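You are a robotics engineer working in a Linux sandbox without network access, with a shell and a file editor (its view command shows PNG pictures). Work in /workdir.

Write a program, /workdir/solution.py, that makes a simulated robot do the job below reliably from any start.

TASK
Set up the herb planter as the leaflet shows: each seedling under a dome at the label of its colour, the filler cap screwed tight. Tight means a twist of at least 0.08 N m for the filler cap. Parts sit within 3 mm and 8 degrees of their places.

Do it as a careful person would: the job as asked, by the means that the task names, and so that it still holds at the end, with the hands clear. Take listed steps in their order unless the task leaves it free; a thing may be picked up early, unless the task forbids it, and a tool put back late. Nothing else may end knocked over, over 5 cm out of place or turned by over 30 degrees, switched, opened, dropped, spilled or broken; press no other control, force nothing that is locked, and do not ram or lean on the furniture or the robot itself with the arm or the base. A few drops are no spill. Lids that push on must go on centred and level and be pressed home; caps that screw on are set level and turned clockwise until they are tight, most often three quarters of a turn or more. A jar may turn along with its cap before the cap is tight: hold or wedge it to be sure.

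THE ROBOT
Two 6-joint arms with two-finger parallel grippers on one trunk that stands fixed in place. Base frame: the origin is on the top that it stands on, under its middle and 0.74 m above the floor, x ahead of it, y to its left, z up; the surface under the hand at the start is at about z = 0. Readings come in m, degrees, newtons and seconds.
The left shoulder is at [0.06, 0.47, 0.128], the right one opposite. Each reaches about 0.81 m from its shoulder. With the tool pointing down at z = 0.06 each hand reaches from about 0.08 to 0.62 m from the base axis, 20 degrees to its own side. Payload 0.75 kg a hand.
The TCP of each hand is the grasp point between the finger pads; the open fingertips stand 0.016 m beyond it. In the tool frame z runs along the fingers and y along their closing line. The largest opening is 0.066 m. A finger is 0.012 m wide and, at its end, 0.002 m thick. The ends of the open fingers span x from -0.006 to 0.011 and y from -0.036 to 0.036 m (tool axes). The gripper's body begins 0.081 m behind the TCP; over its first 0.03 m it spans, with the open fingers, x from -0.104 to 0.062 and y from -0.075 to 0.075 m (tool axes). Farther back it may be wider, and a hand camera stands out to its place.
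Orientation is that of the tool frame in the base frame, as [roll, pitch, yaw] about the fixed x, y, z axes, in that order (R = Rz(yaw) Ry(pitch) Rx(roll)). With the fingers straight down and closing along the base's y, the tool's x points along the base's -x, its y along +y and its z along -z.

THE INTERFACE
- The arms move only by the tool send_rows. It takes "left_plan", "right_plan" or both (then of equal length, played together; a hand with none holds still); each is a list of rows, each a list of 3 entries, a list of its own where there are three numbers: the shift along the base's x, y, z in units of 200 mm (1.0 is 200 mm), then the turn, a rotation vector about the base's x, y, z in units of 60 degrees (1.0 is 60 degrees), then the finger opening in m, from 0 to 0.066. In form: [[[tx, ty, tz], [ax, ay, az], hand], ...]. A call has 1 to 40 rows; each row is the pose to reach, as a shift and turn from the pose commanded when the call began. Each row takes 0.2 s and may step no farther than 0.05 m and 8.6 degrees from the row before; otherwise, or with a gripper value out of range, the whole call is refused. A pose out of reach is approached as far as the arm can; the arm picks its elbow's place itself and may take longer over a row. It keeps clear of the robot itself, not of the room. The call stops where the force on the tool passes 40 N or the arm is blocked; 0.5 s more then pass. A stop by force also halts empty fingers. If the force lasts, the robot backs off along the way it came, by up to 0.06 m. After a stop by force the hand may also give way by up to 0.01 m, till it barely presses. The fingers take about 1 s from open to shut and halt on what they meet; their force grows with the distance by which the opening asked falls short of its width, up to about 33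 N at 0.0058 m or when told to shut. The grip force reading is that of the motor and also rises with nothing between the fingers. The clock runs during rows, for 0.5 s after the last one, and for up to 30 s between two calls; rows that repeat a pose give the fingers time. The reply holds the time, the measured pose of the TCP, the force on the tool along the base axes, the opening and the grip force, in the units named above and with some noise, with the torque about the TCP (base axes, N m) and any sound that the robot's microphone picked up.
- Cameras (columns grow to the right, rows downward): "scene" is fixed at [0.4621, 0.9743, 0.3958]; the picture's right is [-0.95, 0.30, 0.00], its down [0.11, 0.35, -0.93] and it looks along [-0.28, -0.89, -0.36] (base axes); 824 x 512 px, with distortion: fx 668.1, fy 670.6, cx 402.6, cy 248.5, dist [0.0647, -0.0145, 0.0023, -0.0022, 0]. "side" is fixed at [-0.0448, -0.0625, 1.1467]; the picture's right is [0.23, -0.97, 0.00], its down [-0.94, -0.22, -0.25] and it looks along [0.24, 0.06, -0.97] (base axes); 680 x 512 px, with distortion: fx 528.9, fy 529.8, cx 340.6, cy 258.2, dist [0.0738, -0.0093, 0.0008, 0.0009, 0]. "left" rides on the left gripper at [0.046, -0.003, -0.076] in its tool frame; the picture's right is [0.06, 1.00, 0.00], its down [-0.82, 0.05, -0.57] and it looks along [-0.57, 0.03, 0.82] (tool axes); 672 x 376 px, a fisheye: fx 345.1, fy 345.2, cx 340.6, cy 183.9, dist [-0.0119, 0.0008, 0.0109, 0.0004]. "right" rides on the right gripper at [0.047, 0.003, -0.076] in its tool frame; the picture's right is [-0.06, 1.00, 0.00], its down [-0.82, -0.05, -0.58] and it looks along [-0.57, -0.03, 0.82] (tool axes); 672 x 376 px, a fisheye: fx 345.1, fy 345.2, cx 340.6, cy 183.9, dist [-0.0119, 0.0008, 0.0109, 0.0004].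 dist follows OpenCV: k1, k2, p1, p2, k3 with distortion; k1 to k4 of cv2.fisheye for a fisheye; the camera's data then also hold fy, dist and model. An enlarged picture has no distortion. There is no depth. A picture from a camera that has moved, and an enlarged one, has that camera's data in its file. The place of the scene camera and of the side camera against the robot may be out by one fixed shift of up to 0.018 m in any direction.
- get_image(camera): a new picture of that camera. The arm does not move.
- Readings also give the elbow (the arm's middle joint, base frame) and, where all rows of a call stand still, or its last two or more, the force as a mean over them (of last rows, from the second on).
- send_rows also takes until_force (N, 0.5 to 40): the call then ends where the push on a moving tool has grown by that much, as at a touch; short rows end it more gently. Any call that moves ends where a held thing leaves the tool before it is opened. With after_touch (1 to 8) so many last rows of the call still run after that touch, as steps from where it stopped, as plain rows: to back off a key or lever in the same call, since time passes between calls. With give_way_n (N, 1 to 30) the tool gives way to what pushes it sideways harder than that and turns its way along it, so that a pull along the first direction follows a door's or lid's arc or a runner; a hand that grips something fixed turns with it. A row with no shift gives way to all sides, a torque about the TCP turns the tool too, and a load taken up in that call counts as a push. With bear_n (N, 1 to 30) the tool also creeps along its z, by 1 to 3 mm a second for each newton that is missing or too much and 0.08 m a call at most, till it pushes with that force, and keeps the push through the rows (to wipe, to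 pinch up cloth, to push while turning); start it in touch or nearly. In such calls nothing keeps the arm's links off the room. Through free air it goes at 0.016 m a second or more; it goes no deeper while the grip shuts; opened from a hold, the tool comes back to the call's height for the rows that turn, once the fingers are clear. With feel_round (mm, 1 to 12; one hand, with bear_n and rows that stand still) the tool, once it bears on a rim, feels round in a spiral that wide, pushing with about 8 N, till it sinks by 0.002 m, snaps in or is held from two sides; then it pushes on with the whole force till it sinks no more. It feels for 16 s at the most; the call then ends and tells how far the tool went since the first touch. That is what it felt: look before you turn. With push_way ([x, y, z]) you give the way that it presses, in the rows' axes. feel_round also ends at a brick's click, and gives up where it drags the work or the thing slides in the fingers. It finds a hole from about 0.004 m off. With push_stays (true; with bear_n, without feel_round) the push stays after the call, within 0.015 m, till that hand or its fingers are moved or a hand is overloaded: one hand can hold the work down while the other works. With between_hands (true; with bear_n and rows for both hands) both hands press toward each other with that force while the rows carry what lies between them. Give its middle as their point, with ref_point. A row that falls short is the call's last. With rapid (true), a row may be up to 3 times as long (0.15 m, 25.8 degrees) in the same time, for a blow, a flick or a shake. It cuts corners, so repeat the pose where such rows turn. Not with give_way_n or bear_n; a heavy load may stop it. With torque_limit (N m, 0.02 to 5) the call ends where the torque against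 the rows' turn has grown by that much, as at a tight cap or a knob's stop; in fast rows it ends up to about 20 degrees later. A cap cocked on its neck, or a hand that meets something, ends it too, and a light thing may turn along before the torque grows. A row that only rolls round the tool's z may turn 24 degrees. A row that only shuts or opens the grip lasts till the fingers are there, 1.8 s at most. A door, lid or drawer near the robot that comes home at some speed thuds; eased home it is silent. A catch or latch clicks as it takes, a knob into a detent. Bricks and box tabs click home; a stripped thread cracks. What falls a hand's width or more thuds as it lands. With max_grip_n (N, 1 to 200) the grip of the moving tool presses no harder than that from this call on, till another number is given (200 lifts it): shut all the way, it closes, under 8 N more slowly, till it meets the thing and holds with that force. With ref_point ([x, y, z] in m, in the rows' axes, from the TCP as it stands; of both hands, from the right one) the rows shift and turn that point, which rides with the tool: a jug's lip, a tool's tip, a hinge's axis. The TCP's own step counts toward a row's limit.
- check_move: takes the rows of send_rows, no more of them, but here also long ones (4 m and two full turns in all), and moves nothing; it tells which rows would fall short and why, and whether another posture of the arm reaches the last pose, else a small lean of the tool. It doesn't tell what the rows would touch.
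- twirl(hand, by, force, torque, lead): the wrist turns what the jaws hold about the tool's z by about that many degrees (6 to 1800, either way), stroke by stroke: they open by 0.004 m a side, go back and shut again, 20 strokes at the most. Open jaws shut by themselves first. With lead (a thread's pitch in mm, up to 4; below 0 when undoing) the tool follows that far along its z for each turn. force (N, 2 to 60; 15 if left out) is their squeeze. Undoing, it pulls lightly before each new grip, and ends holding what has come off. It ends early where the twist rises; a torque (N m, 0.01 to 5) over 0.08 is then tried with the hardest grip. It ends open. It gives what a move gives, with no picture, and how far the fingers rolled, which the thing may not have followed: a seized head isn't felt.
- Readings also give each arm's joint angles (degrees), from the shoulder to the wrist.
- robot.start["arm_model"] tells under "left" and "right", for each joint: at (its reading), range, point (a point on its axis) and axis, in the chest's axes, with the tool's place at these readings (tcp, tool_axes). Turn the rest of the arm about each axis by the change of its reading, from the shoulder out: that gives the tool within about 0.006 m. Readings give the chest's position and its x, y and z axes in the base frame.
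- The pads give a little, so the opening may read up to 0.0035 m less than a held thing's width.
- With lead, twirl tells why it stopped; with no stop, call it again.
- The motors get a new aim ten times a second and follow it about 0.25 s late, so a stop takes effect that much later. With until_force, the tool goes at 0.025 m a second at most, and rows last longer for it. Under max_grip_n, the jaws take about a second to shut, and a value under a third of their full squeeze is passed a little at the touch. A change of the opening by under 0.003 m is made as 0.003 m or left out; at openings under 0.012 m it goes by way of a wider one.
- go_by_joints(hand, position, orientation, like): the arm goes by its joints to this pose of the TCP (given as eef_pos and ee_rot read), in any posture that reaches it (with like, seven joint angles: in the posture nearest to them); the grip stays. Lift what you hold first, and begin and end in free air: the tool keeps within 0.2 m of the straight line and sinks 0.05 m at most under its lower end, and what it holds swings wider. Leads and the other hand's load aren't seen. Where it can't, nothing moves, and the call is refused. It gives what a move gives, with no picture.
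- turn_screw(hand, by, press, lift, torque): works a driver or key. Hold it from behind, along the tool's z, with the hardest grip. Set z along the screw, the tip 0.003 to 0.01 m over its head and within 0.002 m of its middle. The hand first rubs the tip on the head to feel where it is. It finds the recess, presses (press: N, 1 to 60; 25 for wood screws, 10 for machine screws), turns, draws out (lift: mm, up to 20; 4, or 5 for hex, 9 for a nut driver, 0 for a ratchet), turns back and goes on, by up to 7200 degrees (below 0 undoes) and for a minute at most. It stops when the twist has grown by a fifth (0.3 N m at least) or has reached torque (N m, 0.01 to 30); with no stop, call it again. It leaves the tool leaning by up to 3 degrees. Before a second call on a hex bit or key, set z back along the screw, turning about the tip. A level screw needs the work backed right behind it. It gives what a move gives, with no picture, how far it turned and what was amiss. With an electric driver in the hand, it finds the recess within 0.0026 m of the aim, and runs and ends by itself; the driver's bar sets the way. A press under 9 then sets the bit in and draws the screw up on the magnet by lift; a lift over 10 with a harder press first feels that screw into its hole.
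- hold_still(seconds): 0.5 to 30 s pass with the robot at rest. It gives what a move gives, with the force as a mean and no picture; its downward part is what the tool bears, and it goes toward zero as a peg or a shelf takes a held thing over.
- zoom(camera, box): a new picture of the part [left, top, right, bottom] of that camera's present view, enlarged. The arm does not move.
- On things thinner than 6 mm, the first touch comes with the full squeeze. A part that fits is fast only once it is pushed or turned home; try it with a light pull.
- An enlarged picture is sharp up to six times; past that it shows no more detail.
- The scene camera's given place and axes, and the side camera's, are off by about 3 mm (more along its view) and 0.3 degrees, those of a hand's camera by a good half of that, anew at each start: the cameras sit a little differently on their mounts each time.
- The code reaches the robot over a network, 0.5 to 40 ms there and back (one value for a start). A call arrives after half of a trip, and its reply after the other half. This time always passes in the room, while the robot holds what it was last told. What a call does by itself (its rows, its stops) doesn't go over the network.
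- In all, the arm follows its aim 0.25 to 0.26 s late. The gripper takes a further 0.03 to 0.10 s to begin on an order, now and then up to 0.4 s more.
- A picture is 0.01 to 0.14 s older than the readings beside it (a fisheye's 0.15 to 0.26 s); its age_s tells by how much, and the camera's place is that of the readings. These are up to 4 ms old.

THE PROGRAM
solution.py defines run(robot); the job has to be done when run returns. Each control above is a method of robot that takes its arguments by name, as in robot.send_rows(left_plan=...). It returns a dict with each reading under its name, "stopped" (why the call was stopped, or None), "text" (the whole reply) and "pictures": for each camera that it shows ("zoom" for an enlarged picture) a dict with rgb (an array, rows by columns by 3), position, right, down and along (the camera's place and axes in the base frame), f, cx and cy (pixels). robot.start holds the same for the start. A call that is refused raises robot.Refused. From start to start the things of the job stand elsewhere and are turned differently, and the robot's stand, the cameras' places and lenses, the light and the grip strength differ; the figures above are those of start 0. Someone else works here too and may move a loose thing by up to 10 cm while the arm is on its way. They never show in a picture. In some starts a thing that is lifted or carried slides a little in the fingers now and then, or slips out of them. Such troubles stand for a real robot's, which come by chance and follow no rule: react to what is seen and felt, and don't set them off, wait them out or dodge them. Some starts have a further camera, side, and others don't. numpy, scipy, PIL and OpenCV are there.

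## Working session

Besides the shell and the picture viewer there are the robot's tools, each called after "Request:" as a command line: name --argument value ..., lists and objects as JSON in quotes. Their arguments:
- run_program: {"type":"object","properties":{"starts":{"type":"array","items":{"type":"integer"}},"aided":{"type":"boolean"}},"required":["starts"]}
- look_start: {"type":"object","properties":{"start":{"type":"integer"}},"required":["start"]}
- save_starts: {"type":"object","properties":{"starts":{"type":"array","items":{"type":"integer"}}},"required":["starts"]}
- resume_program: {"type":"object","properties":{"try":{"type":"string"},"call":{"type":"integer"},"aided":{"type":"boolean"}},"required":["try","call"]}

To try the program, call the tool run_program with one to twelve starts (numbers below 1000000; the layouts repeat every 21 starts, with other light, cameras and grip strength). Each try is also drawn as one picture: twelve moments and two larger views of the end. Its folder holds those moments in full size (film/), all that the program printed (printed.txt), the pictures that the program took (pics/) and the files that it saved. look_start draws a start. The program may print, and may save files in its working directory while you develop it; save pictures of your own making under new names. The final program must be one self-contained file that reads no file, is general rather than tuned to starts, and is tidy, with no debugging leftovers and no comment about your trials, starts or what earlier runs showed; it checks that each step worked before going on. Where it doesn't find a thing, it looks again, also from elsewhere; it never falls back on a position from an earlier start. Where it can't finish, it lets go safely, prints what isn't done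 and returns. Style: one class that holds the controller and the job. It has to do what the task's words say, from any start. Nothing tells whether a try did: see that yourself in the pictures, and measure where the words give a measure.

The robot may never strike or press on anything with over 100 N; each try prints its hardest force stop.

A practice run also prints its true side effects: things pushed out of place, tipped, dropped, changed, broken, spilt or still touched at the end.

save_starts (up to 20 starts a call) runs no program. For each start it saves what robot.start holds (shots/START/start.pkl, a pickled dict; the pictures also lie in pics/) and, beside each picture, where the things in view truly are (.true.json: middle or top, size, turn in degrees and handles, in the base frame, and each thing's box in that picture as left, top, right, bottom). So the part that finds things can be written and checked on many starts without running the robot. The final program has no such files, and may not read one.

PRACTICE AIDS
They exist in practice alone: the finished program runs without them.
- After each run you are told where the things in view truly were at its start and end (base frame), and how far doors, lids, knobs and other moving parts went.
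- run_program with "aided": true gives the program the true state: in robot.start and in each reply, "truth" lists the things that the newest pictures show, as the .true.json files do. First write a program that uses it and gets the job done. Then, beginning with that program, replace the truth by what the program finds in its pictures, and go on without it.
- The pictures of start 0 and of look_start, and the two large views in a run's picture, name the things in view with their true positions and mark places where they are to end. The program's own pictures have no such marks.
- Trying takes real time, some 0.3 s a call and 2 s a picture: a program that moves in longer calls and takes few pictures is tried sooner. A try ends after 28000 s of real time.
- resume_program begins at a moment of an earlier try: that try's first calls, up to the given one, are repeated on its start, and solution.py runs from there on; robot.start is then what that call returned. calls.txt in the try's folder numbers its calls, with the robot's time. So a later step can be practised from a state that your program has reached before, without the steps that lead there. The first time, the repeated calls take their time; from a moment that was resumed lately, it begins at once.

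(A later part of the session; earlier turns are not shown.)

```bash
cd /workdir && sed -n 1,280p src/g_job.py
```

```text
    # -------------------------------------------------------------- finding things

    def review(self, view, apart=()):
        """Corrects the places of the standing things in a view; tells for each whether it is seen."""
        eye, seen = self.eye(view)[:3, 3], {}
        for name in self.things():
            node, T = self.nodes[name], self.place(name)
            if name in ("leaflet", *apart) or node["parent"] in HANDS or np.linalg.norm(T[:3, 3] - eye) > 0.5:
                continue
            if self.in_sight(view, [(node["shape"], T)]):
                seen[name] = self.track(view, name)
        return seen

    def candidates(self, view, kind, level, fall=None):
        """Fits of a thing that stands at this level, or that has fallen there and is tipped by about fall degrees;
        the best one for each patch of its colour in a view."""
        model, (colour, height, width, needed), eye = self.shapes[kind], CUES[kind], self.eye(view)
        alike = [(other, T) for other, T in self.standing(["tank", "deck"] if level else [])
                 if other is SHAPES["leaflet"] or colour in other["colours"]]
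        others = self.in_sight(view, self.standing() + self.robot_shapes(view))
        H = self.relation("table", view["hand"] + " camera")[1][3:]
        skew_view = np.sqrt(np.trace(H @ self.cov @ H.T) / 3) / DEG + 0.3
        leeway = spread((6, 6, 2 + 4 * skew_view), (skew_view, skew_view, 4 if kind in SYMMETRY else 0.01))
        if fall is not None:
            leeway = centred(spread(8, 10), model["middle"], np.eye(3))
        rests = frame(UP * level) @ resting(kind, fall, 15 if fall else 10)
        patches = carried(rests, np.array([[*model["middle"][:2], height * MM]]))[:, 0]
        for spot in cue_spots(view, eye, kind, patches[0, 2], self.in_sight(view, alike + self.robot_shapes(view))):
            poses = [moved(T, spot - patch) for T, patch in zip(rests, patches)]
            ranked = sweep(view, eye, model, poses, model["radius"] * 0.9 if width >= 20 else 0.03)
            fits = [fit(view, model, inv(eye) @ T, leeway, others)
                    for score, T in ranked[:4 if len(poses) > 20 else 2] if score > 0.25]
            fits = [found for found in fits if found and found["share"] > needed + 0.05 and found["shown"] > 0.55
                    and found["pinned"] > 0.06 * found["length"]]
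            if fits:
                yield max(fits, key=lambda found: found["share"] * found["length"])

    def search(self, view, name):
        """Looks in a view for a thing on the table, or for the planter by its deck."""
        kind = name.split()[0]
        sign, offset = ("deck", self.nodes["deck"]["pose"]) if name == "tank" and "deck" in self.done else (kind, np.eye(4))
        for found in self.candidates(view, sign, offset[2, 3]):
            T = self.eye(view) @ found["pose"] @ inv(offset)
            level = frame([*T[:2, 3], 0.002 if kind in HERBS else 0], yaw=heading(T))
            inner = apply(level, SHAPES[kind]["middle"] + (SHAPES[kind]["corners"] - SHAPES[kind]["middle"]) * 0.6)
            taken = self.standing(["leaflet", *(["tray"] if kind in HERBS else HERBS if kind == "tray" else [])])
            if clearance(inner, taken + self.fixtures) < 0 or kind in HERBS and band_colour(view, found["pose"]) != kind:
                continue
            turn = heading(self.place(name)) - heading(T) if name in self.nodes else 0
            alike = frame(yaw=turn - wrap(turn, 2 * np.pi / SYMMETRY.get(kind, 24)))
            level, T = level @ alike, T @ alike
            self.add(name, "table", level, spread((80, 80, 2.5 if kind in HERBS else 0.2),
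                                                  (0.15, 0.15, 20 if kind in SYMMETRY else 0.01)), kind)
            self.constrain(view["hand"] + " camera", name, np.eye(6), motion(level, T), [4 * MM] * 3 + [2 * DEG] * 3)
            self.track(view, name if sign == kind else sign)
            return

    def search_fallen(self, view, name):
        """Looks in a view for a part that may lie anyhow, and makes sure of it from two more sides."""
        kind, eye = name.split()[0], self.eye(view)
        middle, twins = SHAPES[kind]["middle"], [thing for thing in self.standing() if thing[0] is SHAPES[kind]]
        fits = [found for level in (0, DECK_TOP) for fall in (0, *FALLS.get(kind, ()))
                for found in self.candidates(view, kind, level, fall)
                if clearance(apply(eye @ found["pose"], [middle]), twins) > 0.01
                and (kind not in HERBS or band_colour(view, found["pose"]) == kind)]
        if not fits:
            return
        T = eye @ max(fits, key=lambda found: found["share"] * found["length"])["pose"]
        self.add(name, "table", T, centred(spread(12, 10), middle, np.eye(3)), kind)
        self.track(view, name)
        for bearing in np.arctan2(T[1, 2], T[0, 2]) + np.array([45, 135]) * DEG:
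            point = apply(self.place(name), middle)
            view = self.inspect(view["hand"], point, 0.26, 35 * DEG, bearing, [name])
            self.review(view, [name])
            if not self.track(self.look(view["hand"], point, 3 * SHAPES[kind]["radius"]), name, self.nudge(name)):
                raise self.lose(name)

    def find_leaflet(self, view):
        """The leaflet stands behind the deck; its place matters only for keeping clear of it."""
        eye, model = self.eye(view), SHAPES["leaflet"]
        poses = [frame([0.55, 0, 0], yaw=yaw * DEG) for yaw in range(-102, -77, 3)]
        others = self.in_sight(view, self.standing(["leaflet"]) + self.robot_shapes(view))
        found = fit(view, model, inv(eye) @ sweep(view, eye, model, poses, 0.18)[0][1],
                    spread((10, 8, 1), (0.5, 0.5, 2)), others)
        if found and found["length"] > max(self.nodes["leaflet"]["length"], 60) and found["share"] > CUES["leaflet"][3]:
            T = eye @ found["pose"]
            self.nodes["leaflet"].update(pose=frame([*T[:2, 3], 0], yaw=heading(T)), length=found["length"])

    def find_sleeve(self, bearing):
        """Turns the tank's frame so that its sleeve, a bright rim round a dark hole, is under the deck's small hole."""
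        contrasts = []
        for side in (1, -1):
            home = seat(np.multiply(STEM_HOLE, side), 0)
            top = apply(self.place("tank") @ home, UP * 0.034)
            view = self.inspect(self.nearer_hand(top), top, 0.24, slant=15 * DEG, bearing=bearing)
            self.review(view)
            pose, ring = inv(self.eye(view)) @ self.place("tank") @ home, SHAPES["sleeve"]["edges"]["P"]
            rim, hole = [sample(view["rgb"], project(view["lens"], apply(pose, ring * [k, k, 1]))[None]).sum(-1)
                         for k in (1.12, 0.8)]
            contrasts.append(np.percentile(np.log((rim + 9) / (hole + 9)), 35))
        self.note("sleeve", contrasts)
        if max(contrasts) > max(min(contrasts), 0) + 0.1:
            self.turn_frame("tank", np.pi * np.argmax(contrasts))
            self.add("sleeve", "tank", seat(STEM_HOLE, 0), spread((0.2, 0.2, 0.05), 0.01), "sleeve")

    def find_post(self, bearing):
        """The post stands in the middle of its stand, one way or the other."""
        top, shares = apply(self.place("stand"), UP * 0.15), []
        view = self.inspect(self.nearer_hand(top), top, 0.2, slant=30 * DEG, bearing=bearing)
        self.review(view)
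        view = self.look(view["hand"], top, 0.09)
        for yaw in (0, np.pi / 2):
            self.add("post", "stand", frame([0, 0, 4 * MM], yaw=yaw), spread((0.5, 0.5, 0.3), (0.5, 0.5, 2)), "post")
            found = self.measure(view, "post", spread(0.3, 0.1))
            shares.append(found["share"] if found else np.nan)
        self.nodes["post"].update(pose=frame([0, 0, 4 * MM], yaw=np.argmax(shares) * np.pi / 2), kind=None)
        self.note("post", shares)
        if np.max(shares) > max(np.min(shares) + 0.15, 0.6):
            self.nodes["post"]["kind"] = "post"
            self.track(view, "post")

    def read_labels(self, view):
        """The labels' colours along the deck; their lettering pales them, so they are told apart by rank."""
        pose = inv(self.eye(view)) @ self.place("deck")
        across = np.stack(np.meshgrid(np.arange(-24, 25, 2), np.arange(-59, -47, 2), 14), -1).reshape(-1, 3)
        pixels = project(view["lens"], apply(pose, (across + np.array([[[x, 0, 0]] for x, _ in HOLES])) * MM))
        colours = np.log(sample(view["rgb"], pixels).mean(1) + 4)
        red, blue = (colours[:, [0, 2]] - colours[:, [1]]).T
        places = [red.argmin(), blue.argmax(), blue.argmin()]
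        if sorted(places) == [0, 1, 2] and red.min() < -0.08 and blue.max() > 0.04 and blue.min() < -0.8:
            self.labels = [HERBS[places.index(k)] for k in range(3)]
            self.nodes["deck"]["shape"] = self.shapes["deck"] = deck_shape(self.labels)

    def missing(self):
        found = [name for name, node in self.nodes.items() if node["kind"] and node.get("length", 1)]
        found += ["labels"] * bool(self.labels)
        return [name for name in ("deck", "labels", "tank", "leaflet", *LOOSE, "sleeve", "post") if name not in found]

    def take_in(self, view, wanted=("deck", "tank", *LOOSE)):
        """Learns all that a view tells about the things that are known and those that are missing."""
        self.review(view)
        for name in wanted:
            if name in self.missing() and (name == "deck" or "deck" in self.nodes):
                self.search(view, name)
        if "deck" in self.things() and not self.labels:
            self.read_labels(view)

    def survey(self):
        """Finds every part; the views of the planter, from several sides, also show the arms' errors."""
        self.add("leaflet", "table", frame([0.5, 0, 0], yaw=-np.pi / 2), spread(0.01, 0.01), "leaflet")
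        self.nodes["leaflet"]["length"] = 0
        for hand in HANDS:
            self.attempt(self.park, hand)
        for hand in HANDS:
            for x, y, distance, slant, bearing in SURVEY:
                point = (x, y * SIDE[hand], 0.03 if y else 0.01)
                view = self.attempt(self.inspect, hand, point, distance, slant * DEG, bearing * SIDE[hand] * DEG)
                if view and y:
                    self.take_in(view)
                elif view:
                    self.find_tips(view)
                    self.take_in(view, ["deck", "tank"])
                    if x > 0.4 and "deck" in self.things():
                        self.find_leaflet(view)
            self.attempt(self.park, hand)

    def lose(self, name):
        """Notes that a thing, with what rides on it, is not where it was thought to be."""
        self.nodes[name]["kind"] = None
        self.gone.discard(name)
        return RuntimeError(f"the {name} is not where it was")

    def look_again(self, view, name):
        """Tries whether a lost thing shows at its old place after all, by itself or by what rides on it."""
        self.nodes[name]["kind"] = name.split()[0]
        if not self.track(view, "deck" if name == "tank" and "deck" in self.done else name, self.nudge(name)):
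            self.lose(name)

    def look_for(self, name, tries):
        """One look for a missing thing: from some side where it was last, or at some part of the table."""
        bearing, known = tries * 50 * DEG, "deck" if name == "labels" else name
        handled = "ends" in self.nodes.get(name, {})
        if dict(labels="deck", sleeve="tank", post="stand").get(name) in self.missing():
            return
        if name == "leaflet":
            point = (0.43, 0.06 * np.sin(2 * tries + 1), 0.01)
            return self.find_leaflet(self.inspect(self.nearer_hand(point), point, 0.4, 25 * DEG, np.sin(bearing) / 2))
        if name == "sleeve" and name not in self.nodes:
            return self.find_sleeve(bearing)
        if name == "post" and not handled:
            return self.find_post(bearing)
        near = known in self.nodes and tries < 6
        point = apply(self.place(known), SHAPES[known.split()[0]]["middle"]) if near else GRID[tries % len(GRID)]
        view = self.inspect(self.nearer_hand(point), point, 0.28 + 0.08 * (tries % 2), bearing=bearing, about=[known])
        if near and name in self.nodes:
            self.look_again(view, name)
        if name in self.missing() and name in self.nodes and name.split()[0] in HANDLING and (handled or tries > 2):
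            self.search_fallen(view, name)
        if name in self.missing():
            self.take_in(view)

    def find_missing(self, needed):
        """Looks for all that is missing, each thing for a while; it cannot go on without those that are needed."""
        for name in list(self.gone):
            self.lose(name)
        self.searches = {name: count for name, count in self.searches.items() if name in self.missing()}
        while wanted := [name for name in self.missing() if self.searches.get(name, 0) < len(GRID) + 6]:
            self.floor, tries = SAFE_HEIGHT, self.searches.get(wanted[0], 0)
            self.searches[wanted[0]] = tries + 1
            self.attempt(self.look_for, wanted[0], tries)
        self.floor = 0.0
        for name in {"deck", "labels", "tank", *needed} & set(self.missing()):
            raise RuntimeError(f"the {name} cannot be found")

    def confirm(self, view, name):
        """Makes sure of a part's place in a close view."""
        if not self.track(view, name, self.nudge(name)):
            if self.root(name) == "stand":
                self.lose("stand")
            raise self.lose(name)
        self.review(view, [name])

    def confirm_site(self, view, name):
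        """Whether the planter, of which this is a part, still stands where it did; None if the view does not tell."""
        for leeway, play in ((SHOVE / 400, 0), (SHOVE / 10, 3), (SHOVE, 6)):
            self.loosen("tank", leeway)
            self.loosen(view["hand"], np.diag(np.r_[np.zeros(12), play * JOINT_ERROR[12:]] ** 2))
            seen = [result for other, result in self.review(view).items() if other in ("tank", "deck", name)]
            if True in seen or False not in seen:
                return True in seen or None
        return False

    # -------------------------------------------------------------- handling

    def close_on(self, hand, name, hold):
        """Comes down on a part and grips it, with the tool at frame hold in the part's axes."""
        arm, node = self.arms[hand], self.nodes[name]
        how, planned = HANDLING[node["kind"]], self.place(name)
        self.make_way(hand)
        arm["opening"] = WIDE_OPEN
        self.travel(hand, self.posture(hand, moved(planned @ hold, UP * how["hover"])))
        self.confirm(self.look(hand), name)
        if np.linalg.norm(motion(planned, self.place(name))[:3]) > 0.012:
            raise RuntimeError(f"the {name} was moved")
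        arm["opening"] = how["opening"]
        self.settle(hand, moved(self.place(name) @ hold, UP * (how["hover"] - 0.018)), 3 * MM, 3 * MM, FINGERTIP)
        self.confirm(self.look(hand), name)
        missing = self.settle(hand, self.place(name) @ hold, 1.2 * MM, 0.9 * MM, FINGERTIP, free=False)
        if np.linalg.norm(missing) > 3 * MM:
            raise RuntimeError(f"the fingers met something at the {name}")
        self.grip(hand, 0, max_grip_n=how["force"])
        if not -0.005 < arm["width"] - np.linalg.norm(hold[:2, 1] * how["width"]) < 0.002:
            raise RuntimeError(f"the {name} is not in the grip")

    def pick(self, hand, name, hold):
        """Grips a part and lifts it free."""
        node = self.nodes[name]
        how = HANDLING[node["kind"]]
        self.close_on(hand, name, hold)
        node["ends"] = [(node["parent"], node["pose"])]
        self.attach(name, hand)
        self.arms[hand]["holds"] = name
        self.loosen(name, spread((0.6, 2, 0.4), (1.5, 1.5, 2 if node["kind"] in SYMMETRY else 0.01)))
        closing = node["pose"][1, :3]
        rows = [np.r_[closing, np.cross(how["point"], closing)], np.r_[0, 0, 0, np.cross(UP, closing)]]
        offsets = [-apply(node["pose"], how["point"])[1], -closing[2]]
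        if node["kind"] in SYMMETRY:
            across = np.eye(3)[np.abs(closing[:2]).argmin()]
            rows, offsets = rows + [np.r_[0, 0, 0, np.cross(across, closing)]], offsets + [-closing @ across]
        self.constrain(hand, name, rows, offsets, [0.4 * MM, 1 * DEG, 0.7 * DEG][:len(rows)])
        self.steer(hand, moved(self.place(hand), UP * how["rise"]))

    def line_up(self, view, name, parent):
        """Corrects a held part's place in the fingers and that of its seat: True if both are seen, False if the
        seat is not where it should show, and else None."""
        if parent == "table":
            self.review(view)
        site = parent == "table" or self.confirm_site(view, parent)
        held = self.track(view, name, self.slip(name))
```

```bash
cd /workdir && sed -n 281,540p src/g_job.py; cat dev.py
```

```text
        return site and (held or None)

    def watch(self, hand, name, parent, bearing=None):
        """Lets the other hand look at a held part and its seat from the side; tells whether both are seen."""
        foot = self.place(name)[:3, 3]
        seen = self.line_up(self.inspect(OTHER[hand], foot, 0.2, 55 * DEG, bearing, [name, parent]), name, parent)
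        if seen is False:
            raise self.lose("tank")
        return self.line_up(self.look(OTHER[hand], foot, 0.11), name, parent) or seen

    def tool_for(self, name, parent, pose):
        """The tool's frame that brings the held part to a pose in its parent's axes."""
        return self.place(parent) @ pose @ inv(self.nodes[name]["pose"])

    def bring_over(self, hand, name, parent, home, careful):
        """Brings the held part right over its seat, looking with both hands till its place there is sure."""
        node, how = self.nodes[name], HANDLING[self.nodes[name]["kind"]]
        entry = 0 if parent == "table" else how["entry"]
        self.make_way(hand)
        self.travel(hand, self.posture(hand, self.tool_for(name, parent, moved(home, UP * how["rise"]))))
        self.loosen(name, self.slip(name) / (6 if careful else 30))
        if self.line_up(self.look(hand), name, parent) is False:
            self.watch(hand, name, parent)
            self.make_way(hand)
        self.settle(hand, self.tool_for(name, parent, moved(home, UP * (entry + 0.009))), 3 * MM, 3 * MM, node["pose"][:3, 3])
        sure = self.line_up(self.look(hand), name, parent) and not careful
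        for looks in range(3 if parent != "table" else int(name == "post")):
            doubt, bearing = self.doubt(parent, name)
            if sure and doubt < how["slack"] * (0.4, 0.55, 0.7)[looks]:
                break
            sure = self.watch(hand, name, parent, bearing + np.pi / 2) or sure
        self.settle(hand, self.tool_for(name, parent, moved(home, UP * (entry + 0.003))), how["slack"] / 2, 1.5 * MM,
                    node["pose"][:3, 3])

    def wiggle(self, hand, name, parent, pose, size):
        """Presses the held part toward a pose while circling round it and twisting."""
        how, turn = HANDLING[self.nodes[name]["kind"]], np.linspace(0, 4 * np.pi, 21)
        poses = [pose @ frame(swell * how["slack"] * np.array([np.cos(a), np.sin(a), 0]), yaw=swell * how["twist"] * np.sin(1.5 * a))
                 for a, swell in zip(turn, size * np.sqrt(np.abs(np.sin(turn / 4))))]
        self.follow(hand, self.posture(hand, self.tool_for(name, parent, np.array(poses))), free=False)

    def lower(self, hand, name, parent, home):
        """Lowers the held part step by step, working it about where it hangs back; True if it gets home."""
        entry = 0 if parent == "table" else HANDLING[self.nodes[name]["kind"]]["entry"]
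        for height in np.linspace(entry + 0.003, -0.003, int(entry / 0.009 + 2.6))[1:]:
            self.steer(hand, self.tool_for(name, parent, moved(home, UP * height)), free=False)
            for size in (0.9, 1.8, 0):
                behind = motion(self.place(parent) @ home, self.place(name))[2] - max(height, -0.001)
                self.note("lower", name, height, behind + max(height, -0.001))
                if behind < (0.0038 if height > 0 else 0.0025) or not size or not entry:
                    break
                self.wiggle(hand, name, parent, moved(home, UP * height), size)
            if behind > 0.005:
                return False
        return True

    def put(self, hand, name, parent, home, careful=False):
        """Sets the held part down at frame home in its parent's axes, and lets go."""
        node = self.nodes[name]
        how = HANDLING[node["kind"]]
        cost, turn = self.grip_costs(hand, name, (self.place(parent) @ home)[None], True)
        if not np.isfinite(cost[0, 0]):
            raise RuntimeError(f"the {name} cannot be set down from this grip")
        self.turn_frame(name, -heading(how["turns"][turn[0, 0]]))
        node["ends"][1:] = [(parent, home)]
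        self.bring_over(hand, name, parent, home, careful)
        if not self.lower(hand, name, parent, home):
            self.steer(hand, self.tool_for(name, parent, moved(home, UP * how["rise"])), free=False)
            raise RuntimeError(f"the {name} does not go home")
        self.grip(hand, how["opening"])
        self.arms[hand]["holds"] = None
        if parent == "table":
            self.add(name, parent, home, centred(spread((2, 2, 0.2), (0.15, 0.15, 1.5)), (0, 0, 0), home[:3, :3].T), node["kind"])
        else:
            self.attach(name, parent)
            self.loosen(name, spread((1, 1, 2), (2, 2, 1 if node["kind"] in SYMMETRY else 0.01)))
            self.constrain(parent, name, np.eye(6), motion(node["pose"], home), [0.8 * MM, 0.8 * MM, 2 * MM] + [1 * DEG] * 3)
            self.loosen(self.root(parent), SHOVE / 40)
            if parent == "post":
                self.loosen(parent, SWAY)
        self.withdraw(hand, name)

    def withdraw(self, hand, name):
        """Lifts the open hand off a part and looks how that stands."""
        self.steer(hand, moved(self.place(hand), UP * HANDLING[self.nodes[name]["kind"]]["hover"]))
        self.grip(hand, WIDE_OPEN)
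        view, top = self.look(hand), apply(self.place(name), UP * self.nodes[name]["shape"]["high"][2])
        self.review(view, [name])
        if not (self.track(view, name, self.nudge(name)) or self.track(self.look(hand, top, 0.07), name, self.nudge(name))):
            raise self.lose(name)

    def put_aside(self, hand):
        """Sets what a hand holds down on a free spot of the table."""
        name = self.arms[hand]["holds"]
        spots = self.free_spots(name)
        cost = self.grip_costs(hand, name, spots, False)[0][:, 0]
        spots = spots[np.argsort(cost + 3 * np.linalg.norm(spots[:, :3, 3] - self.place(name)[:3, 3], axis=1))[:40]]
        cost = self.grip_costs(hand, name, spots, True)[0][:, 0]
        if not np.isfinite(cost.min()):
            raise RuntimeError(f"no spot to put the {name} down")
        self.put(hand, name, "table", spots[cost.argmin()])

    def note(self, *facts):
        pass

    def dropped(self, hand):
        """Notes that a part has left the fingers; it is sought first where it came from or was to go, if it was
        over one of these, or else on the table below."""
        name, self.arms[hand]["holds"] = self.arms[hand]["holds"], None
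        node, T = self.nodes[name], self.place(name)
        near = [(parent, pose) for parent, pose in node["ends"]
                if np.linalg.norm((self.place(parent) @ pose - T)[:2, 3]) < 0.012]
        parent, pose = (near or [("table", frame([*T[:2, 3], 0], yaw=heading(T)))])[0]
        self.add(name, parent, pose, spread((2, 2, 1), (0.5, 0.5, 2 if node["kind"] in SYMMETRY else 0.01)), node["kind"])
        self.lose(name)

    def recover(self):
        """Brings both hands into free air after a step went wrong."""
        for hand, arm in self.arms.items():
            if arm["holds"]:
                self.grip(hand, 0)
                if arm["width"] < HANDLING[arm["holds"].split()[0]]["width"].min() - 0.005:
                    self.dropped(hand)
            if not arm["holds"] and arm["opening"] == 0:
                self.grip(hand, min(arm["width"] + 0.02, WIDE_OPEN))
            if self.room(hand, arm["q"]) < 0.012:
                self.steer(hand, moved(self.place(hand), UP * 0.04), free=False)

    def attempt(self, action, *arguments):
        """Does something; if that goes wrong, tells why, gets clear and returns None."""
        try:
            return action(*arguments)
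        except RuntimeError as trouble:
            print(trouble)
        for arm in self.arms.values():
            arm["mishaps"].append(arm["tool"])
        for _ in range(3):
            try:
                return self.recover()
            except RuntimeError as trouble:
                print(trouble)

    # -------------------------------------------------------------- the job

    def steps(self):
        """Each part with what it goes on and its frame there, in the leaflet's order."""
        yield "float", "tank", seat(STEM_HOLE, 8)
        yield "deck", "tank", seat((0, 0), 64)
        yield "cap", "deck", seat(NECK, 18.5)
        for k in range(3):
            yield f"cup {k + 1}", "deck", seat(HOLES[k], -22)
        for k in range(3):
            yield (self.labels or HERBS)[k], f"cup {k + 1}", seat((0, 0), 4)
        for k in range(3):
            yield f"dome {k + 1}", f"cup {k + 1}", seat((0, 0), 39)
        yield "post", "deck", seat(SOCKET, 15)
        yield "hood", "post", seat((0, 0), 134)

    def seated(self, name, parent, home):
        if name not in self.things() or self.nodes[name]["parent"] != parent:
            return False
        pose, corners = self.nodes[name]["pose"], self.nodes[name]["shape"]["corners"]
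        off, proud = motion(home, pose), (apply(pose, corners) - apply(home, corners))[:, 2].max()
        turn = np.linalg.norm(off[3:]) if name in SYMMETRY else tilt(pose)
        return np.linalg.norm([*off[:2], max(off[2], 0)]) < 2.6 * MM and proud < 2.9 * MM and turn < 5 * DEG

    def install(self, name, parent, home, tries):
        """Takes a part to its seat, or to a spot on the table from where that can be reached."""
        goal = self.place(parent) @ home
        for hand in HANDS:
            if self.arms[hand]["holds"]:
                if tries % 5 and np.isfinite(self.grip_costs(hand, name, goal[None], True)[0][0, 0]):
                    return self.put(hand, name, parent, home, careful=True)
                return self.put_aside(hand)
        way = self.plan(name, goal)
        if not np.isfinite(way["cost"]):
            raise RuntimeError(f"no way to bring the {name} to its place")
        self.pick(way["hand"], name, way["hold"])
        self.put(way["hand"], name, *((parent, home) if way["spot"] is None else ("table", way["spot"])))

    def plan_stroke(self):
        """The hand, and its frame on the cap, from which it can turn farthest clockwise; with that angle."""
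        yaws = -np.arange(72) * 10 * DEG
        holds = joint(2, yaws) @ frame([0, 0, 0.02], tool_axes(0))
        options = []
        for hand in HANDS:
            q = self.posture(hand, self.place("cap") @ holds)
            others = self.standing(["cap", "deck", "tank"]) + self.fixtures
            room = headroom(carried(self.place("cap") @ holds, hand_points(0.05)), others)
            cost = strain(q) + crowding(room, 5 * MM, 20 * MM) + self.shyness(hand, q)
            for first in range(36):
                count = np.argmin((cost[first:] < 1.5) & (q[first:, 5] >= q[first, 5]) & (yaws[first] - yaws[first:] < 5.5))
                options.append((min(count, 25) - 10 * cost[first], hand, holds[first], (count - 1) * 10 * DEG))
        return max(options, key=lambda option: option[0])[1:]

    def screw_cap(self):
        """One stroke on the cap; True if the cap is then down on the deck and has twice stood the twist."""
        hand, hold, angle = self.plan_stroke()
        if angle < 30 * DEG:
            raise RuntimeError("no room to turn the cap")
        self.close_on(hand, "cap", hold)
        arm, start, stop, tight = self.arms[hand], self.arms[hand]["q"], -np.inf, False
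        sink = self.posture(hand, moved(self.place(hand), -UP * MM)) - start

        def at(turn):
            return start + sink * (1 + CAP_PITCH * turn / (2 * np.pi)) + turn * np.eye(6)[5]

        for _ in range(12):
            turns = np.arange(arm["q"][5] - start[5], angle, 3 * DEG)[1:34]
            if tight or len(turns) < 3:
                break
            if self.follow(hand, [at(turn) for turn in turns], free=False, torque_limit=TIGHT)["stopped"]:
                tight, stop = arm["q"][5] - stop < 8 * DEG, arm["q"][5]
            else:
                self.follow(hand, [at(arm["q"][5] - start[5] - 1.5 * DEG)], free=False)
        self.note("screw", (arm["q"][5] - start[5]) / DEG, (stop - start[5]) / DEG, tight)
        self.grip(hand, HANDLING["cap"]["opening"])
        self.loosen("cap", spread((0.5, 0.5, 2), (1, 1, 0.01)))
        self.loosen("tank", SHOVE / 4)
        self.withdraw(hand, "cap")
        return tight and self.nodes["cap"]["pose"][2, 3] < 15.6 * MM

    def work_on(self, name, parent, home, tries):
        """One try at a step; True once it is done."""
        self.find_missing([name, parent] + ["sleeve"] * (name == "float"))
        if not self.seated(name, parent, home):
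            self.install(name, parent, home, tries)
        if not self.seated(name, parent, home):
            return False
        if name == "cap":
            return self.screw_cap()
        self.constrain(parent, name, np.eye(6)[2:3], motion(self.nodes[name]["pose"], home)[2:3], [0.3 * MM])
        return True

    def finish(self, name, parent, home):
        """Works at one step till it is done, making good what goes wrong; False if it cannot be done."""
        for arm in self.arms.values():
            arm["mishaps"].clear()
        return any(self.attempt(self.work_on, name, parent, home, tries) for tries in range(14))

    def run(self):
        self.survey()
        for name, parent, home in self.steps():
            if not self.finish(name, parent, home):
                break
            self.done.append(name)
        for hand in HANDS * 3:
            if self.arms[hand]["holds"]:
                self.attempt(self.put_aside, hand)
        for hand in HANDS:
            self.attempt(self.make_way, hand)
        left = [name for name, _, _ in self.steps() if name not in self.done]
        print("Not done: " + ", ".join(left) if left else "The planter is set up.")


def run(robot):
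    Planter(robot).run()


# ================================================================== development wrapper (not in the final program)
import pickle, time, traceback, os, base64, zlib
np.set_printoptions(precision=2, suppress=True, linewidth=220, floatmode='fixed', sign=' ')
KIND={'planter tank':'tank','planter deck':'deck','level float':'float','planting cup':'cup','basil seedling':'green','shiso seedling':'purple','chive seedling':'yellow','seedling dome':'dome','lamp post':'post','lamp hood':'hood','filler cap':'cap','post holder':'stand','seedling holder':'tray'}
def truthT(t):
    T=frame([t['centre'][0],t['centre'][1],t['foot_top_z'][0]],yaw=t['yaw']*DEG)
    return T@frame([0,.0295,0]) if t['name']=='lamp hood' else T
RESUME=None
SABOTAGE={}
class Dev(Planter):
    def __init__(s,robot):
        s.n=0; s.t0=time.time(); s.f=open('dev.txt','w'); s.logf=open('log.pkl','wb'); s.truth=robot.start.get('truth') or []; s.time=0; s.im=None
        s.seen=[dict(t) for t in s.truth]; os.makedirs('v',exist_ok=True); s.keep('start',{},robot.start); s.resumed=bool(RESUME)
        if RESUME:
            s.__dict__.update(pickle.loads(zlib.decompress(base64.b64decode(RESUME)))); s.robot=robot; s.resumed=True
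            robot.start=dict(robot.start,pictures=s.lenses); s.shapes=dict(SHAPES,deck=deck_shape(s.labels or ()))
            for n,v in s.nodes.items(): v['shape']=s.shapes.get(n.split()[0])
            s.fixtures=[(MAST,np.eye(4))]+[(ARM_BASE,frame(a['shoulder'][:3,3]*[1,1,0])) for a in s.arms.values()]
        else:
            s.lenses={h:dict(robot.start['pictures'][h],rgb=np.zeros(robot.start['pictures'][h]['rgb'].shape[:2],bool)) for h in HANDS}; super().__init__(robot)
    def keep(s,control,args,r):
        pickle.dump(dict(r,control=control,args=args,n=s.n,pictures={c:dict(p) for c,p in r.get('pictures',{}).items() if control in('start','get_image','zoom')}),s.logf); s.logf.flush()
    def note(s,*a):
        print('%4d %5.0f %5.0f'%(s.n,s.time,time.time()-s.t0),*[('%.4f'%x if isinstance(x,float) else x) for x in a],file=s.f,flush=True)
    def call(s,control,**a):
        s.n+=1
        try: r=super().call(control,**a)
        except RuntimeError: s.n-=1; raise
        s.keep(control,a,r); s.time=r.get('t',s.time)
        if 'truth' in r: s.truth=r['truth']
        extra=[l for l in r['text'].split('\n') if l and 'joints allow' not in l and not l.startswith(('left_','right_','chest','t:'))]
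        if control=='send_rows' and (r.get('stopped') or extra): s.note('REPLY',r.get('stopped'),extra)
        return r
    def flush_view(s):
        if s.im is not None: cv2.imwrite(s.im[0],s.im[1],[cv2.IMWRITE_JPEG_QUALITY,85])
        s.im=None
    def look(s,hand,*a,**k):
        s.flush_view(); v=super().look(hand,*a,**k); sc=2 if v['blur']==1 else 1
        s.im=['v/%04d.jpg'%s.n,cv2.resize(np.clip(v['rgb'][...,::-1]*1.2,0,255).astype(np.uint8),None,fx=sc,fy=sc,interpolation=cv2.INTER_CUBIC),sc]
        cv2.putText(s.im[1],'%d %s'%(s.n,hand),(5,20),0,.7,(0,255,255),2); s.note('look',hand,'zoom' if sc==1 else '','tcp',s.place(hand)[:3,3]*1e3); return v
    def measure(s,view,name,leeway):
        r=super().measure(view,name,leeway); s.fits.append(r); return r
    fits=[]
    def true_of(s,name):
        kind=name.split()[0]; c=[t for t in s.truth if KIND.get(t['name'])==kind]
        if c: mid=apply(s.place(name),SHAPES[kind]['middle']); return min(c,key=lambda t:np.linalg.norm(mid-t['centre']))
    def true_error(s,name):
        kind=name.split()[0]; T=s.place(name); t=s.true_of(name)
        if not t: return ''
        e=(apply(T,SHAPES[kind]['middle'])-t['centre'])/MM
        return 'err %s tilt %.1f/%s'%(e,tilt(T)/DEG,t['tilt'])+(' yaw %.1f'%(wrap(heading(T)-t['yaw']*DEG,2*np.pi/SYMMETRY[kind])/DEG) if kind in SYMMETRY else '')
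    def track(s,view,name,leeway=None):
        s.fits=[]; ok=super().track(view,name,leeway); rs=[r for r in s.fits if r]
        if rs:
            r=rs[-1] if len(rs)>1 and rs[-1]['share']>rs[0]['share']+.08 else rs[0]; sc=s.im[2] if s.im else 1
            for u,q,e in zip(project(view['lens'],apply(r['pose'],r['edges']['P'])),r['quality'],r['residual']) if s.im else ():
                cv2.circle(s.im[1],tuple(int(x) for x in np.round(((u+.5)*sc-.5)*8)),7,(0,255,0) if q>.25 and abs(e)<1.2*view['blur'] else (0,0,255) if q>.25 else (255,0,255),-1,shift=3)
            s.note('   ',name.ljust(7),ok,'sh %.2f len %3d shown %.2f chi %4.1f'%(r['share'],r['length'],r['shown'],r['surprise']),'d',r['d'][:3]/MM,r['d'][3:]/DEG,s.true_error(name))
        elif leeway is not None: s.note('   ',name.ljust(7),ok)
        return ok
    def search(s,view,name):
        super().search(view,name)
        if name in s.things(): s.note('FOUND',name,s.place(name)[:3,3]/MM,s.true_error(name))
    def search_fallen(s,view,name):
        t=time.time(); s.note('FALLEN?',name); super().search_fallen(view,name)
        if name in s.things(): s.note('FOUND fallen',name,s.place(name)[:3,3]/MM,s.true_error(name))
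    def pick(s,hand,name,hold):
        super().pick(hand,name,hold); rng=s.__dict__.setdefault('rng',np.random.default_rng(int(abs(s.arms['left']['mount'][:3].sum())*1e7)))
        if name not in s.__dict__.setdefault('spoilt',[]) and rng.random()<SABOTAGE.get(name.split()[0],0):
            s.spoilt.append(name); T=s.place(hand); w=rng.standard_normal(3)*[1,1,0]; goal=s.place('tank')[:3,3]; d=(goal-T[:3,3])*[1,1,0]
            shift=unit(d)*rng.choice([0,.03,.06,np.linalg.norm(d)],p=[.25,.3,.3,.15])+UP*rng.uniform(.01,.05)
            if np.linalg.norm(shift)>.1: shift[2]=max(0,.13-s.place(name)[2,3])
            q=s.posture(hand,frame(T[:3,3]+shift,rot(unit(w)*rng.uniform(10,28)*DEG)@T[:3,:3]))
            if np.isfinite(strain(q)) and s.room(hand,q)>.004:
                s.travel(hand,q); s.note('SABOTAGE',name,s.place(name)[:3,3]/MM,'tilt %.0f'%(tilt(s.place(name))/DEG)); s.grip(hand,WIDE_OPEN); s.arms[hand]['opening']=0.
                raise RuntimeError('sabotage')
    def steer(s,hand,goal,free=True):
        super().steer(hand,goal,free); m=(goal-s.place(hand))[:3,3]; s.note('steer',hand,'free' if free else 'touch','miss',m/MM,'rot',motion(s.place(hand),goal)[3:]/DEG,'z %.1f'%(goal[2,3]/MM))
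    def wiggle(s,hand,name,*a):
        s.note('WIGGLE',name,a[-1]); super().wiggle(hand,name,*a)
    def lower(s,hand,name,parent,home):
        s.note('OVER',name,parent,motion(s.place(parent)@home,s.place(name))/np.r_[[MM]*3,[DEG]*3],s.true_error(name),'|',s.true_error(parent) if parent!='table' else ''); return super().lower(hand,name,parent,home)
    def dropped(s,hand):
        name=s.arms[hand]['holds']; s.note('DROPPED',name,s.place(name)[:3,3]/MM); super().dropped(hand); s.note('DROPPED to',s.nodes[name]['parent'])
    def travel(s,hand,goal):
        super().travel(hand,goal); s.note('travel',hand,'miss',(goal-s.arms[hand]['q'])/DEG,'q',s.arms[hand]['q']/DEG)
    def grip(s,hand,opening,**k):
        super().grip(hand,opening,**k); s.note('grip',hand,float(opening),'width %.1f'%(s.arms[hand]['width']/MM))
    def doubt(s,a,b):
        d=super().doubt(a,b); s.note('doubt',a,b,'%.2f'%(d[0]/MM)); return d
    def plan(s,name,goal):
        w=super().plan(name,goal); s.note('PLAN',name,w['hand'],'lean %.0f'%(np.arcsin(w['hold'][2,0])/DEG),'cost %.1f'%w['cost'],None if w['spot'] is None else w['spot'][:2,3]); return w
    def attempt(s,action,*a):
        def logged(*a):
            try: return action(*a)
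            except RuntimeError as e: s.note('TROUBLE',e); raise
        return super().attempt(logged,*a)
    def state(s):
        for h,a in s.arms.items(): s.note(h,'offsets',a['error'][:6]/DEG,'base',(s.place(h+' base')[:3,3]-a['shoulder'][:3,3])/MM,'mount',motion(a['mount'],s.nodes[h+' camera']['pose'])[:3]/MM)
        for name in s.things():
            s.note('  =',name.ljust(7),s.nodes[name]['parent'].ljust(7),s.nodes[name]['pose'][:3,3]/MM,'yaw %.1f'%(heading(s.nodes[name]['pose'])/DEG),s.true_error(name) if name not in('leaflet','sleeve') else '')
    def save(s,tag):
        keep={k:v for k,v in s.__dict__.items() if k not in('robot','f','logf','im','fits','t0','shapes','fixtures')}
        keep['nodes']={k:dict(v,shape=None) for k,v in s.nodes.items()}
        pickle.dump(keep,open('state_%04d.pkl'%s.n,'wb')); s.note('STATE',tag,s.n)
    def survey(s):
        if not s.resumed: super().survey(); s.state(); s.note('MISSING',s.missing())
    def finish(s,name,parent,home):
        if name in s.done: s.done.remove(name); return True
        s.save('before '+name); ok=super().finish(name,parent,home)
        s.note('DONE' if ok else 'FAILED',name,*((motion(home,s.nodes[name]['pose'])[:3]/MM,motion(home,s.nodes[name]['pose'])[3:]/DEG,s.true_of(name)) if name in s.nodes else ())); return ok or bool(SABOTAGE) and name!='deck' 
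    def run(s):
        try: super().run()
        except Exception:
            s.note(traceback.format_exc()); print(traceback.format_exc()[-600:])
        finally:
            s.flush_view(); s.state(); print('calls',s.n,'real %.0f'%(time.time()-s.t0))
def run(robot):
    Dev(robot).run()
```

```bash
cd /workdir && cat exp/raw.py exp/plantest.py show.sh exp/ev.py
```

```text
import sys
exec(open('/workdir/exp/rp.py').read())
run,k,a,b,h=sys.argv[1:6]; log=readlog(run,k); np.set_printoptions(precision=1)
for r in log:
    if int(a)<=r['n']<=int(b):
        if h+'_eef_pos' in r and r['control']=='send_rows':
            print(r['n'],'t%.0f'%r['t'],[x[0] for x in r['args'] if 'plan' in x],len(list(r['args'].values())[0]),'p',np.array(r[h+'_eef_pos'])*1e3,'F',np.array(r[h+'_contact_force']),'q',np.array(r[h+'_joint angles'])[[0,1,3,4,5,6]].round(),'w%.1f'%(r[h+'_grip_width']*1e3),str(r['stopped'] or '')[:30])
        elif 'truth' in r and len(sys.argv)>6: print(r['n'],[(t['name'],t['centre'],t['yaw'],t['tilt']) for t in r['truth'] if any(w in t['name'] for w in sys.argv[6:])])
import sys,pickle,json,time,glob
exec(''.join(open(f).read() for f in sorted(glob.glob('/workdir/src/[a-f]_*.py'))))
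np.set_printoptions(precision=2,suppress=True,linewidth=200)
KIND={'planter tank':'tank','planter deck':'deck','level float':'float','planting cup':'cup','basil seedling':'green','shiso seedling':'purple','chive seedling':'yellow','seedling dome':'dome','lamp post':'post','lamp hood':'hood','filler cap':'cap','post holder':'stand','seedling holder':'tray'}
def truthT(t):
    T=frame([t['centre'][0],t['centre'][1],t['foot_top_z'][0]],yaw=t['yaw']*DEG)
    return T@frame([0,.0295,0]) if t['name']=='lamp hood' else T
def all_truth(k):
    out=[]
    for f in sorted(glob.glob(f'/workdir/shots/{k}/pics/*.true.json')):
        for t in json.load(open(f))['things']:
            if t['name'] in KIND and not any(u['name']==t['name'] and np.allclose(u['centre'],t['centre'],atol=.003) for u in out): out.append(t)
    return out
class Fake:
    def __init__(s,k): s.start=pickle.load(open(f'/workdir/shots/{k}/start.pkl','rb'))
def world(k):
    P=Planter(Fake(k)); n={}
    for t in all_truth(k):
        kind=KIND[t['name']]; n[kind]=n.get(kind,0)+1
        P.add(kind+(' %d'%n[kind] if kind in('cup','dome') else ''),'table',truthT(t),spread(1,1),kind)
    D=P.place('deck'); far=apply(D,SHAPES['deck']['corners'])[:,0].max()
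    lf=pickle.load(open('/workdir/exp/leaf.pkl','rb'))[k]
    P.add('leaflet','table',frame([lf[1],lf[2],0],yaw=lf[3]),spread(1,1),'leaflet'); P.floor=0
    return P
if __name__=='__main__':
  for k in map(int,sys.argv[1:]):
    P=world(k); out=[]; t0=time.time()
    jobs=[('float','tank',seat(STEM_HOLE,4)),('deck','tank',seat((0,0),64)),('cap','deck',seat(NECK,17))]
    jobs+=[('cup %d'%(i+1),'deck',seat(HOLES[i],-22)) for i in range(3)]+[(HERBS[i],'cup %d'%(i+1),seat((0,0),3)) for i in range(3)]
    jobs+=[('dome %d'%(i+1),'cup %d'%(i+1),seat((0,0),39)) for i in range(3)]+[('post','deck',seat(SOCKET,14)),('hood','post',seat((0,0),134))]
    for name,parent,st in jobs:
        if name not in P.nodes or parent not in P.nodes: out.append(name+' ?'); continue
        txt=name+':'
        for leg in range(3):
            w=P.plan(name,P.place(parent)@st); how=HANDLING[P.nodes[name]['kind']]
            if not np.isfinite(w['cost']): txt+=' NONE'; break
            txt+=' %s%+d%s(%.1f)'%(w['hand'][0],np.arcsin(w['hold'][2,0])/DEG,'x' if name=='hood' and abs(w['hold'][0,1])>.5 else '',w['cost'])
            if w['spot'] is None: break
            txt+='@%.2f,%.2f'%tuple(w['spot'][:2,3])+(',%d'%(heading(w['spot'])/DEG) if name in SYMMETRY else ''); P.nodes[name]['pose']=w['spot']
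        P.add(name,parent,st,spread(1,1),P.nodes[name]['kind']); out+=[txt]*bool('@' in txt or 'NONE' in txt or w['cost']>1.5 or name=='hood')
    print(k,'%.0fs'%(time.time()-t0),' | '.join(out),flush=True)
#!/bin/bash
# show.sh RUN START from to [grep]
awk -v a=$3 -v b=$4 '$1>=a && $1<=b' runs/$1_start$2/dev.txt | grep -E "${5:-.}" | sed -E 's/\[ +/[/g; s/ +/ /g' | cut -c1-${W:-170}
import sys,re,glob
run=sys.argv[1]; ks=sys.argv[2:] or [f.split('start')[1] for f in sorted(glob.glob(f'/workdir/runs/{run}_start*'))]
for k in ks:
    out=[]; last=None; rep=0; after=False
    for l in open(f'/workdir/runs/{run}_start{k}/dev.txt'):
        w=l.split()
        if len(w)<4: continue
        if w[3]=='MISSING': after=True
        t=re.sub(r'\[ +','[',' '.join(w[3:])); t=re.sub(r'(-?\d+)\.\d\d(?=[ \]])',r'\1',t)
        if w[3] in('TROUBLE','SABOTAGE','FAILED','WIGGLE') or w[3]=='DROPPED' and w[4]!='to' or w[3]=='FOUND' and after or w[3]=='MISSING' and len(w[4])>2:
            if t=='TROUBLE sabotage': continue
            t=t.replace('TROUBLE ','!').replace('the ','').replace(' is not where it was',' lost').replace('arm was stopped: stopped in row','row').replace('; commanded pose is now measured one','').replace('(readings are from after stop)','')
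            if w[3]=='FAILED': m=re.search(r"'centre': (\[.*?\]).*'tilt': (\d+)",l); t=' '.join(w[3:5])+(' %s %s'%m.groups() if m else '')
            if w[3]=='FOUND': t=re.sub(r' yaw.*','',t)
            if t==last: rep+=1; continue
            if rep: out[-1]+=' x%d'%(rep+1)
            last,rep=t,0; out.append(w[0]+' '+t[:90])
    print('==',k,' | '.join(out)[:int(__import__('os').environ.get('W',1100))])
```

```bash
cd /workdir && W=170 ./show.sh 015 58 505 600 'PLAN|TROUBLE|SABOT|DROP|REPLY|grip|OVER|FOUND|FALLEN|travel|DONE' | head -70
```

```text
 506 1383 2329 grip right 0.0400 width 39.8
 508 1388 2332 grip right 0.0660 width 65.8
 509 1388 2335 DONE post [0.15 0.05 0.17] [0.06 0.00 0.03] {'name': 'lamp post', 'centre': [0.268, -0.1, 0.159], 'size': [0.02, 0.012, 0.16], 'yaw': -99.0, 'tilt': 0, 'fo
 509 1388 2335 PLAN hood left lean 38 cost 2.4 None
 511 1400 2342 travel right miss [0.14 -0.00 0.02 0.15 0.04 0.21] q [6.51 -25.98 101.67 0.19 105.80 6.96]
 512 1407 2346 travel left miss [0.03 0.27 0.07 0.11 -0.03 0.13] q [-9.32 35.40 76.31 -39.92 70.60 -84.08]
 519 1416 2355 grip left 0.0000 width 25.2
 520 1418 2357 REPLY stopped in row 9 (left hand): the held thing left the tool; the commanded pose is now the measured one ['stopped in row 9 (left hand): the held thing
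 520 1418 2357 TROUBLE the left arm was stopped: stopped in row 9 (left hand): the held thing left the tool; the commanded pose is now the measured one
 521 1421 2358 grip left 0.0000 width 0.0
 521 1421 2358 DROPPED hood [552.47 265.38 44.87]
 521 1421 2358 DROPPED to table
 522 1422 2359 grip left 0.0200 width 20.0
 523 1428 2362 travel left miss [-0.21 -0.25 0.30 0.27 -0.40 -0.11] q [-30.75 10.77 70.13 2.76 98.05 -30.77]
 524 1428 2378 PLAN hood left lean 0 cost 2.0 [0.14 0.06]
 525 1436 2382 travel left miss [0.01 0.23 0.03 0.18 0.00 0.05] q [-23.15 41.68 56.45 0.59 84.61 -22.79]
 535 1448 2393 grip left 0.0000 width 33.2
 538 1465 2413 travel left miss [0.17 -0.38 0.58 -0.01 -0.27 0.12] q [-78.53 17.12 96.38 0.58 68.64 -78.66]
 544 1472 2425 OVER hood table [0.24 0.58 3.42 -0.09 -0.20 0.08] err [8.11 3.77 -0.54] tilt 0.2/0 yaw 0.1 | 
 546 1475 2428 grip left 0.0540 width 54.2
 548 1478 2430 grip left 0.0660 width 66.0
 549 1478 2433 PLAN hood right lean 0 cost 0.3 None
 551 1490 2439 travel left miss [0.06 -0.14 -0.08 -0.20 0.06 -0.02] q [-8.96 -23.26 99.83 0.94 106.52 -9.18]
 553 1504 2447 travel right miss [-0.02 0.27 -0.44 -0.18 0.16 0.25] q [81.21 39.34 61.57 0.25 80.84 81.56]
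 561 1514 2459 grip right 0.0000 width 33.2
 563 1526 2469 travel right miss [0.31 0.14 -0.43 -0.37 -0.12 0.52] q [75.54 23.83 81.73 16.67 58.45 69.28]
 563 1526 2469 SABOTAGE hood [138.06 67.77 89.20] tilt 23
 564 1527 2470 REPLY None ['heard: thud']
 564 1527 2470 grip right 0.0660 width 66.0
 564 1527 2470 TROUBLE sabotage
 565 1529 2471 grip right 0.0000 width 0.0
 565 1529 2471 DROPPED hood [138.57 68.02 88.61]
 565 1529 2471 DROPPED to table
 566 1530 2472 grip right 0.0200 width 20.0
 568 1541 2484 travel right miss [0.01 -0.27 -0.05 0.10 0.06 0.07] q [6.60 -25.35 101.49 0.23 105.65 7.06]
 570 1550 2489 travel left miss [0.02 -0.15 0.38 -0.00 -0.29 -0.17] q [-68.19 18.76 58.02 -4.38 107.85 110.47]
 571 1550 2491 FALLEN? hood
 572 1560 2512 travel left miss [0.09 0.27 -0.15 -0.13 -0.02 -0.01] q [-70.94 28.26 47.15 -1.75 111.69 153.12]
 575 1567 2520 travel left miss [-0.00 -0.05 -0.19 0.03 0.29 -0.11] q [-62.95 -1.13 89.80 -4.39 92.52 71.79]
 577 1567 2526 FOUND fallen hood [175.96 81.66 0.46] err [7.52 3.20 0.36] tilt 0.2/0 yaw 0.1
 577 1567 2527 PLAN hood right lean 15 cost 0.7 None
 578 1574 2530 travel left miss [0.14 0.13 -0.18 -0.18 -0.00 0.12] q [-9.05 -23.52 99.95 0.95 106.56 -9.36]
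 580 1592 2540 travel right miss [0.10 0.10 -0.11 0.35 0.28 0.03] q [84.20 46.06 50.54 -15.56 85.03 -88.62]
 586 1600 2552 grip right 0.0000 width 33.2
 589 1616 2566 travel right miss [0.19 0.50 -0.87 0.12 0.19 -0.12] q [67.83 10.93 66.36 -15.23 100.79 -106.32]
 591 1625 2578 travel left miss [-0.07 -0.04 0.01 0.10 0.28 -0.13] q [-76.14 -3.94 84.61 13.42 58.51 -19.48]
 594 1634 2591 travel left miss [-0.04 0.06 -0.12 0.06 0.25 -0.15] q [-8.88 -23.46 99.90 0.69 106.31 -9.08]
 597 1644 2603 travel left miss [0.15 0.09 -0.24 -0.30 0.17 0.21] q [-76.24 -5.20 87.88 14.01 56.75 -20.20]
```

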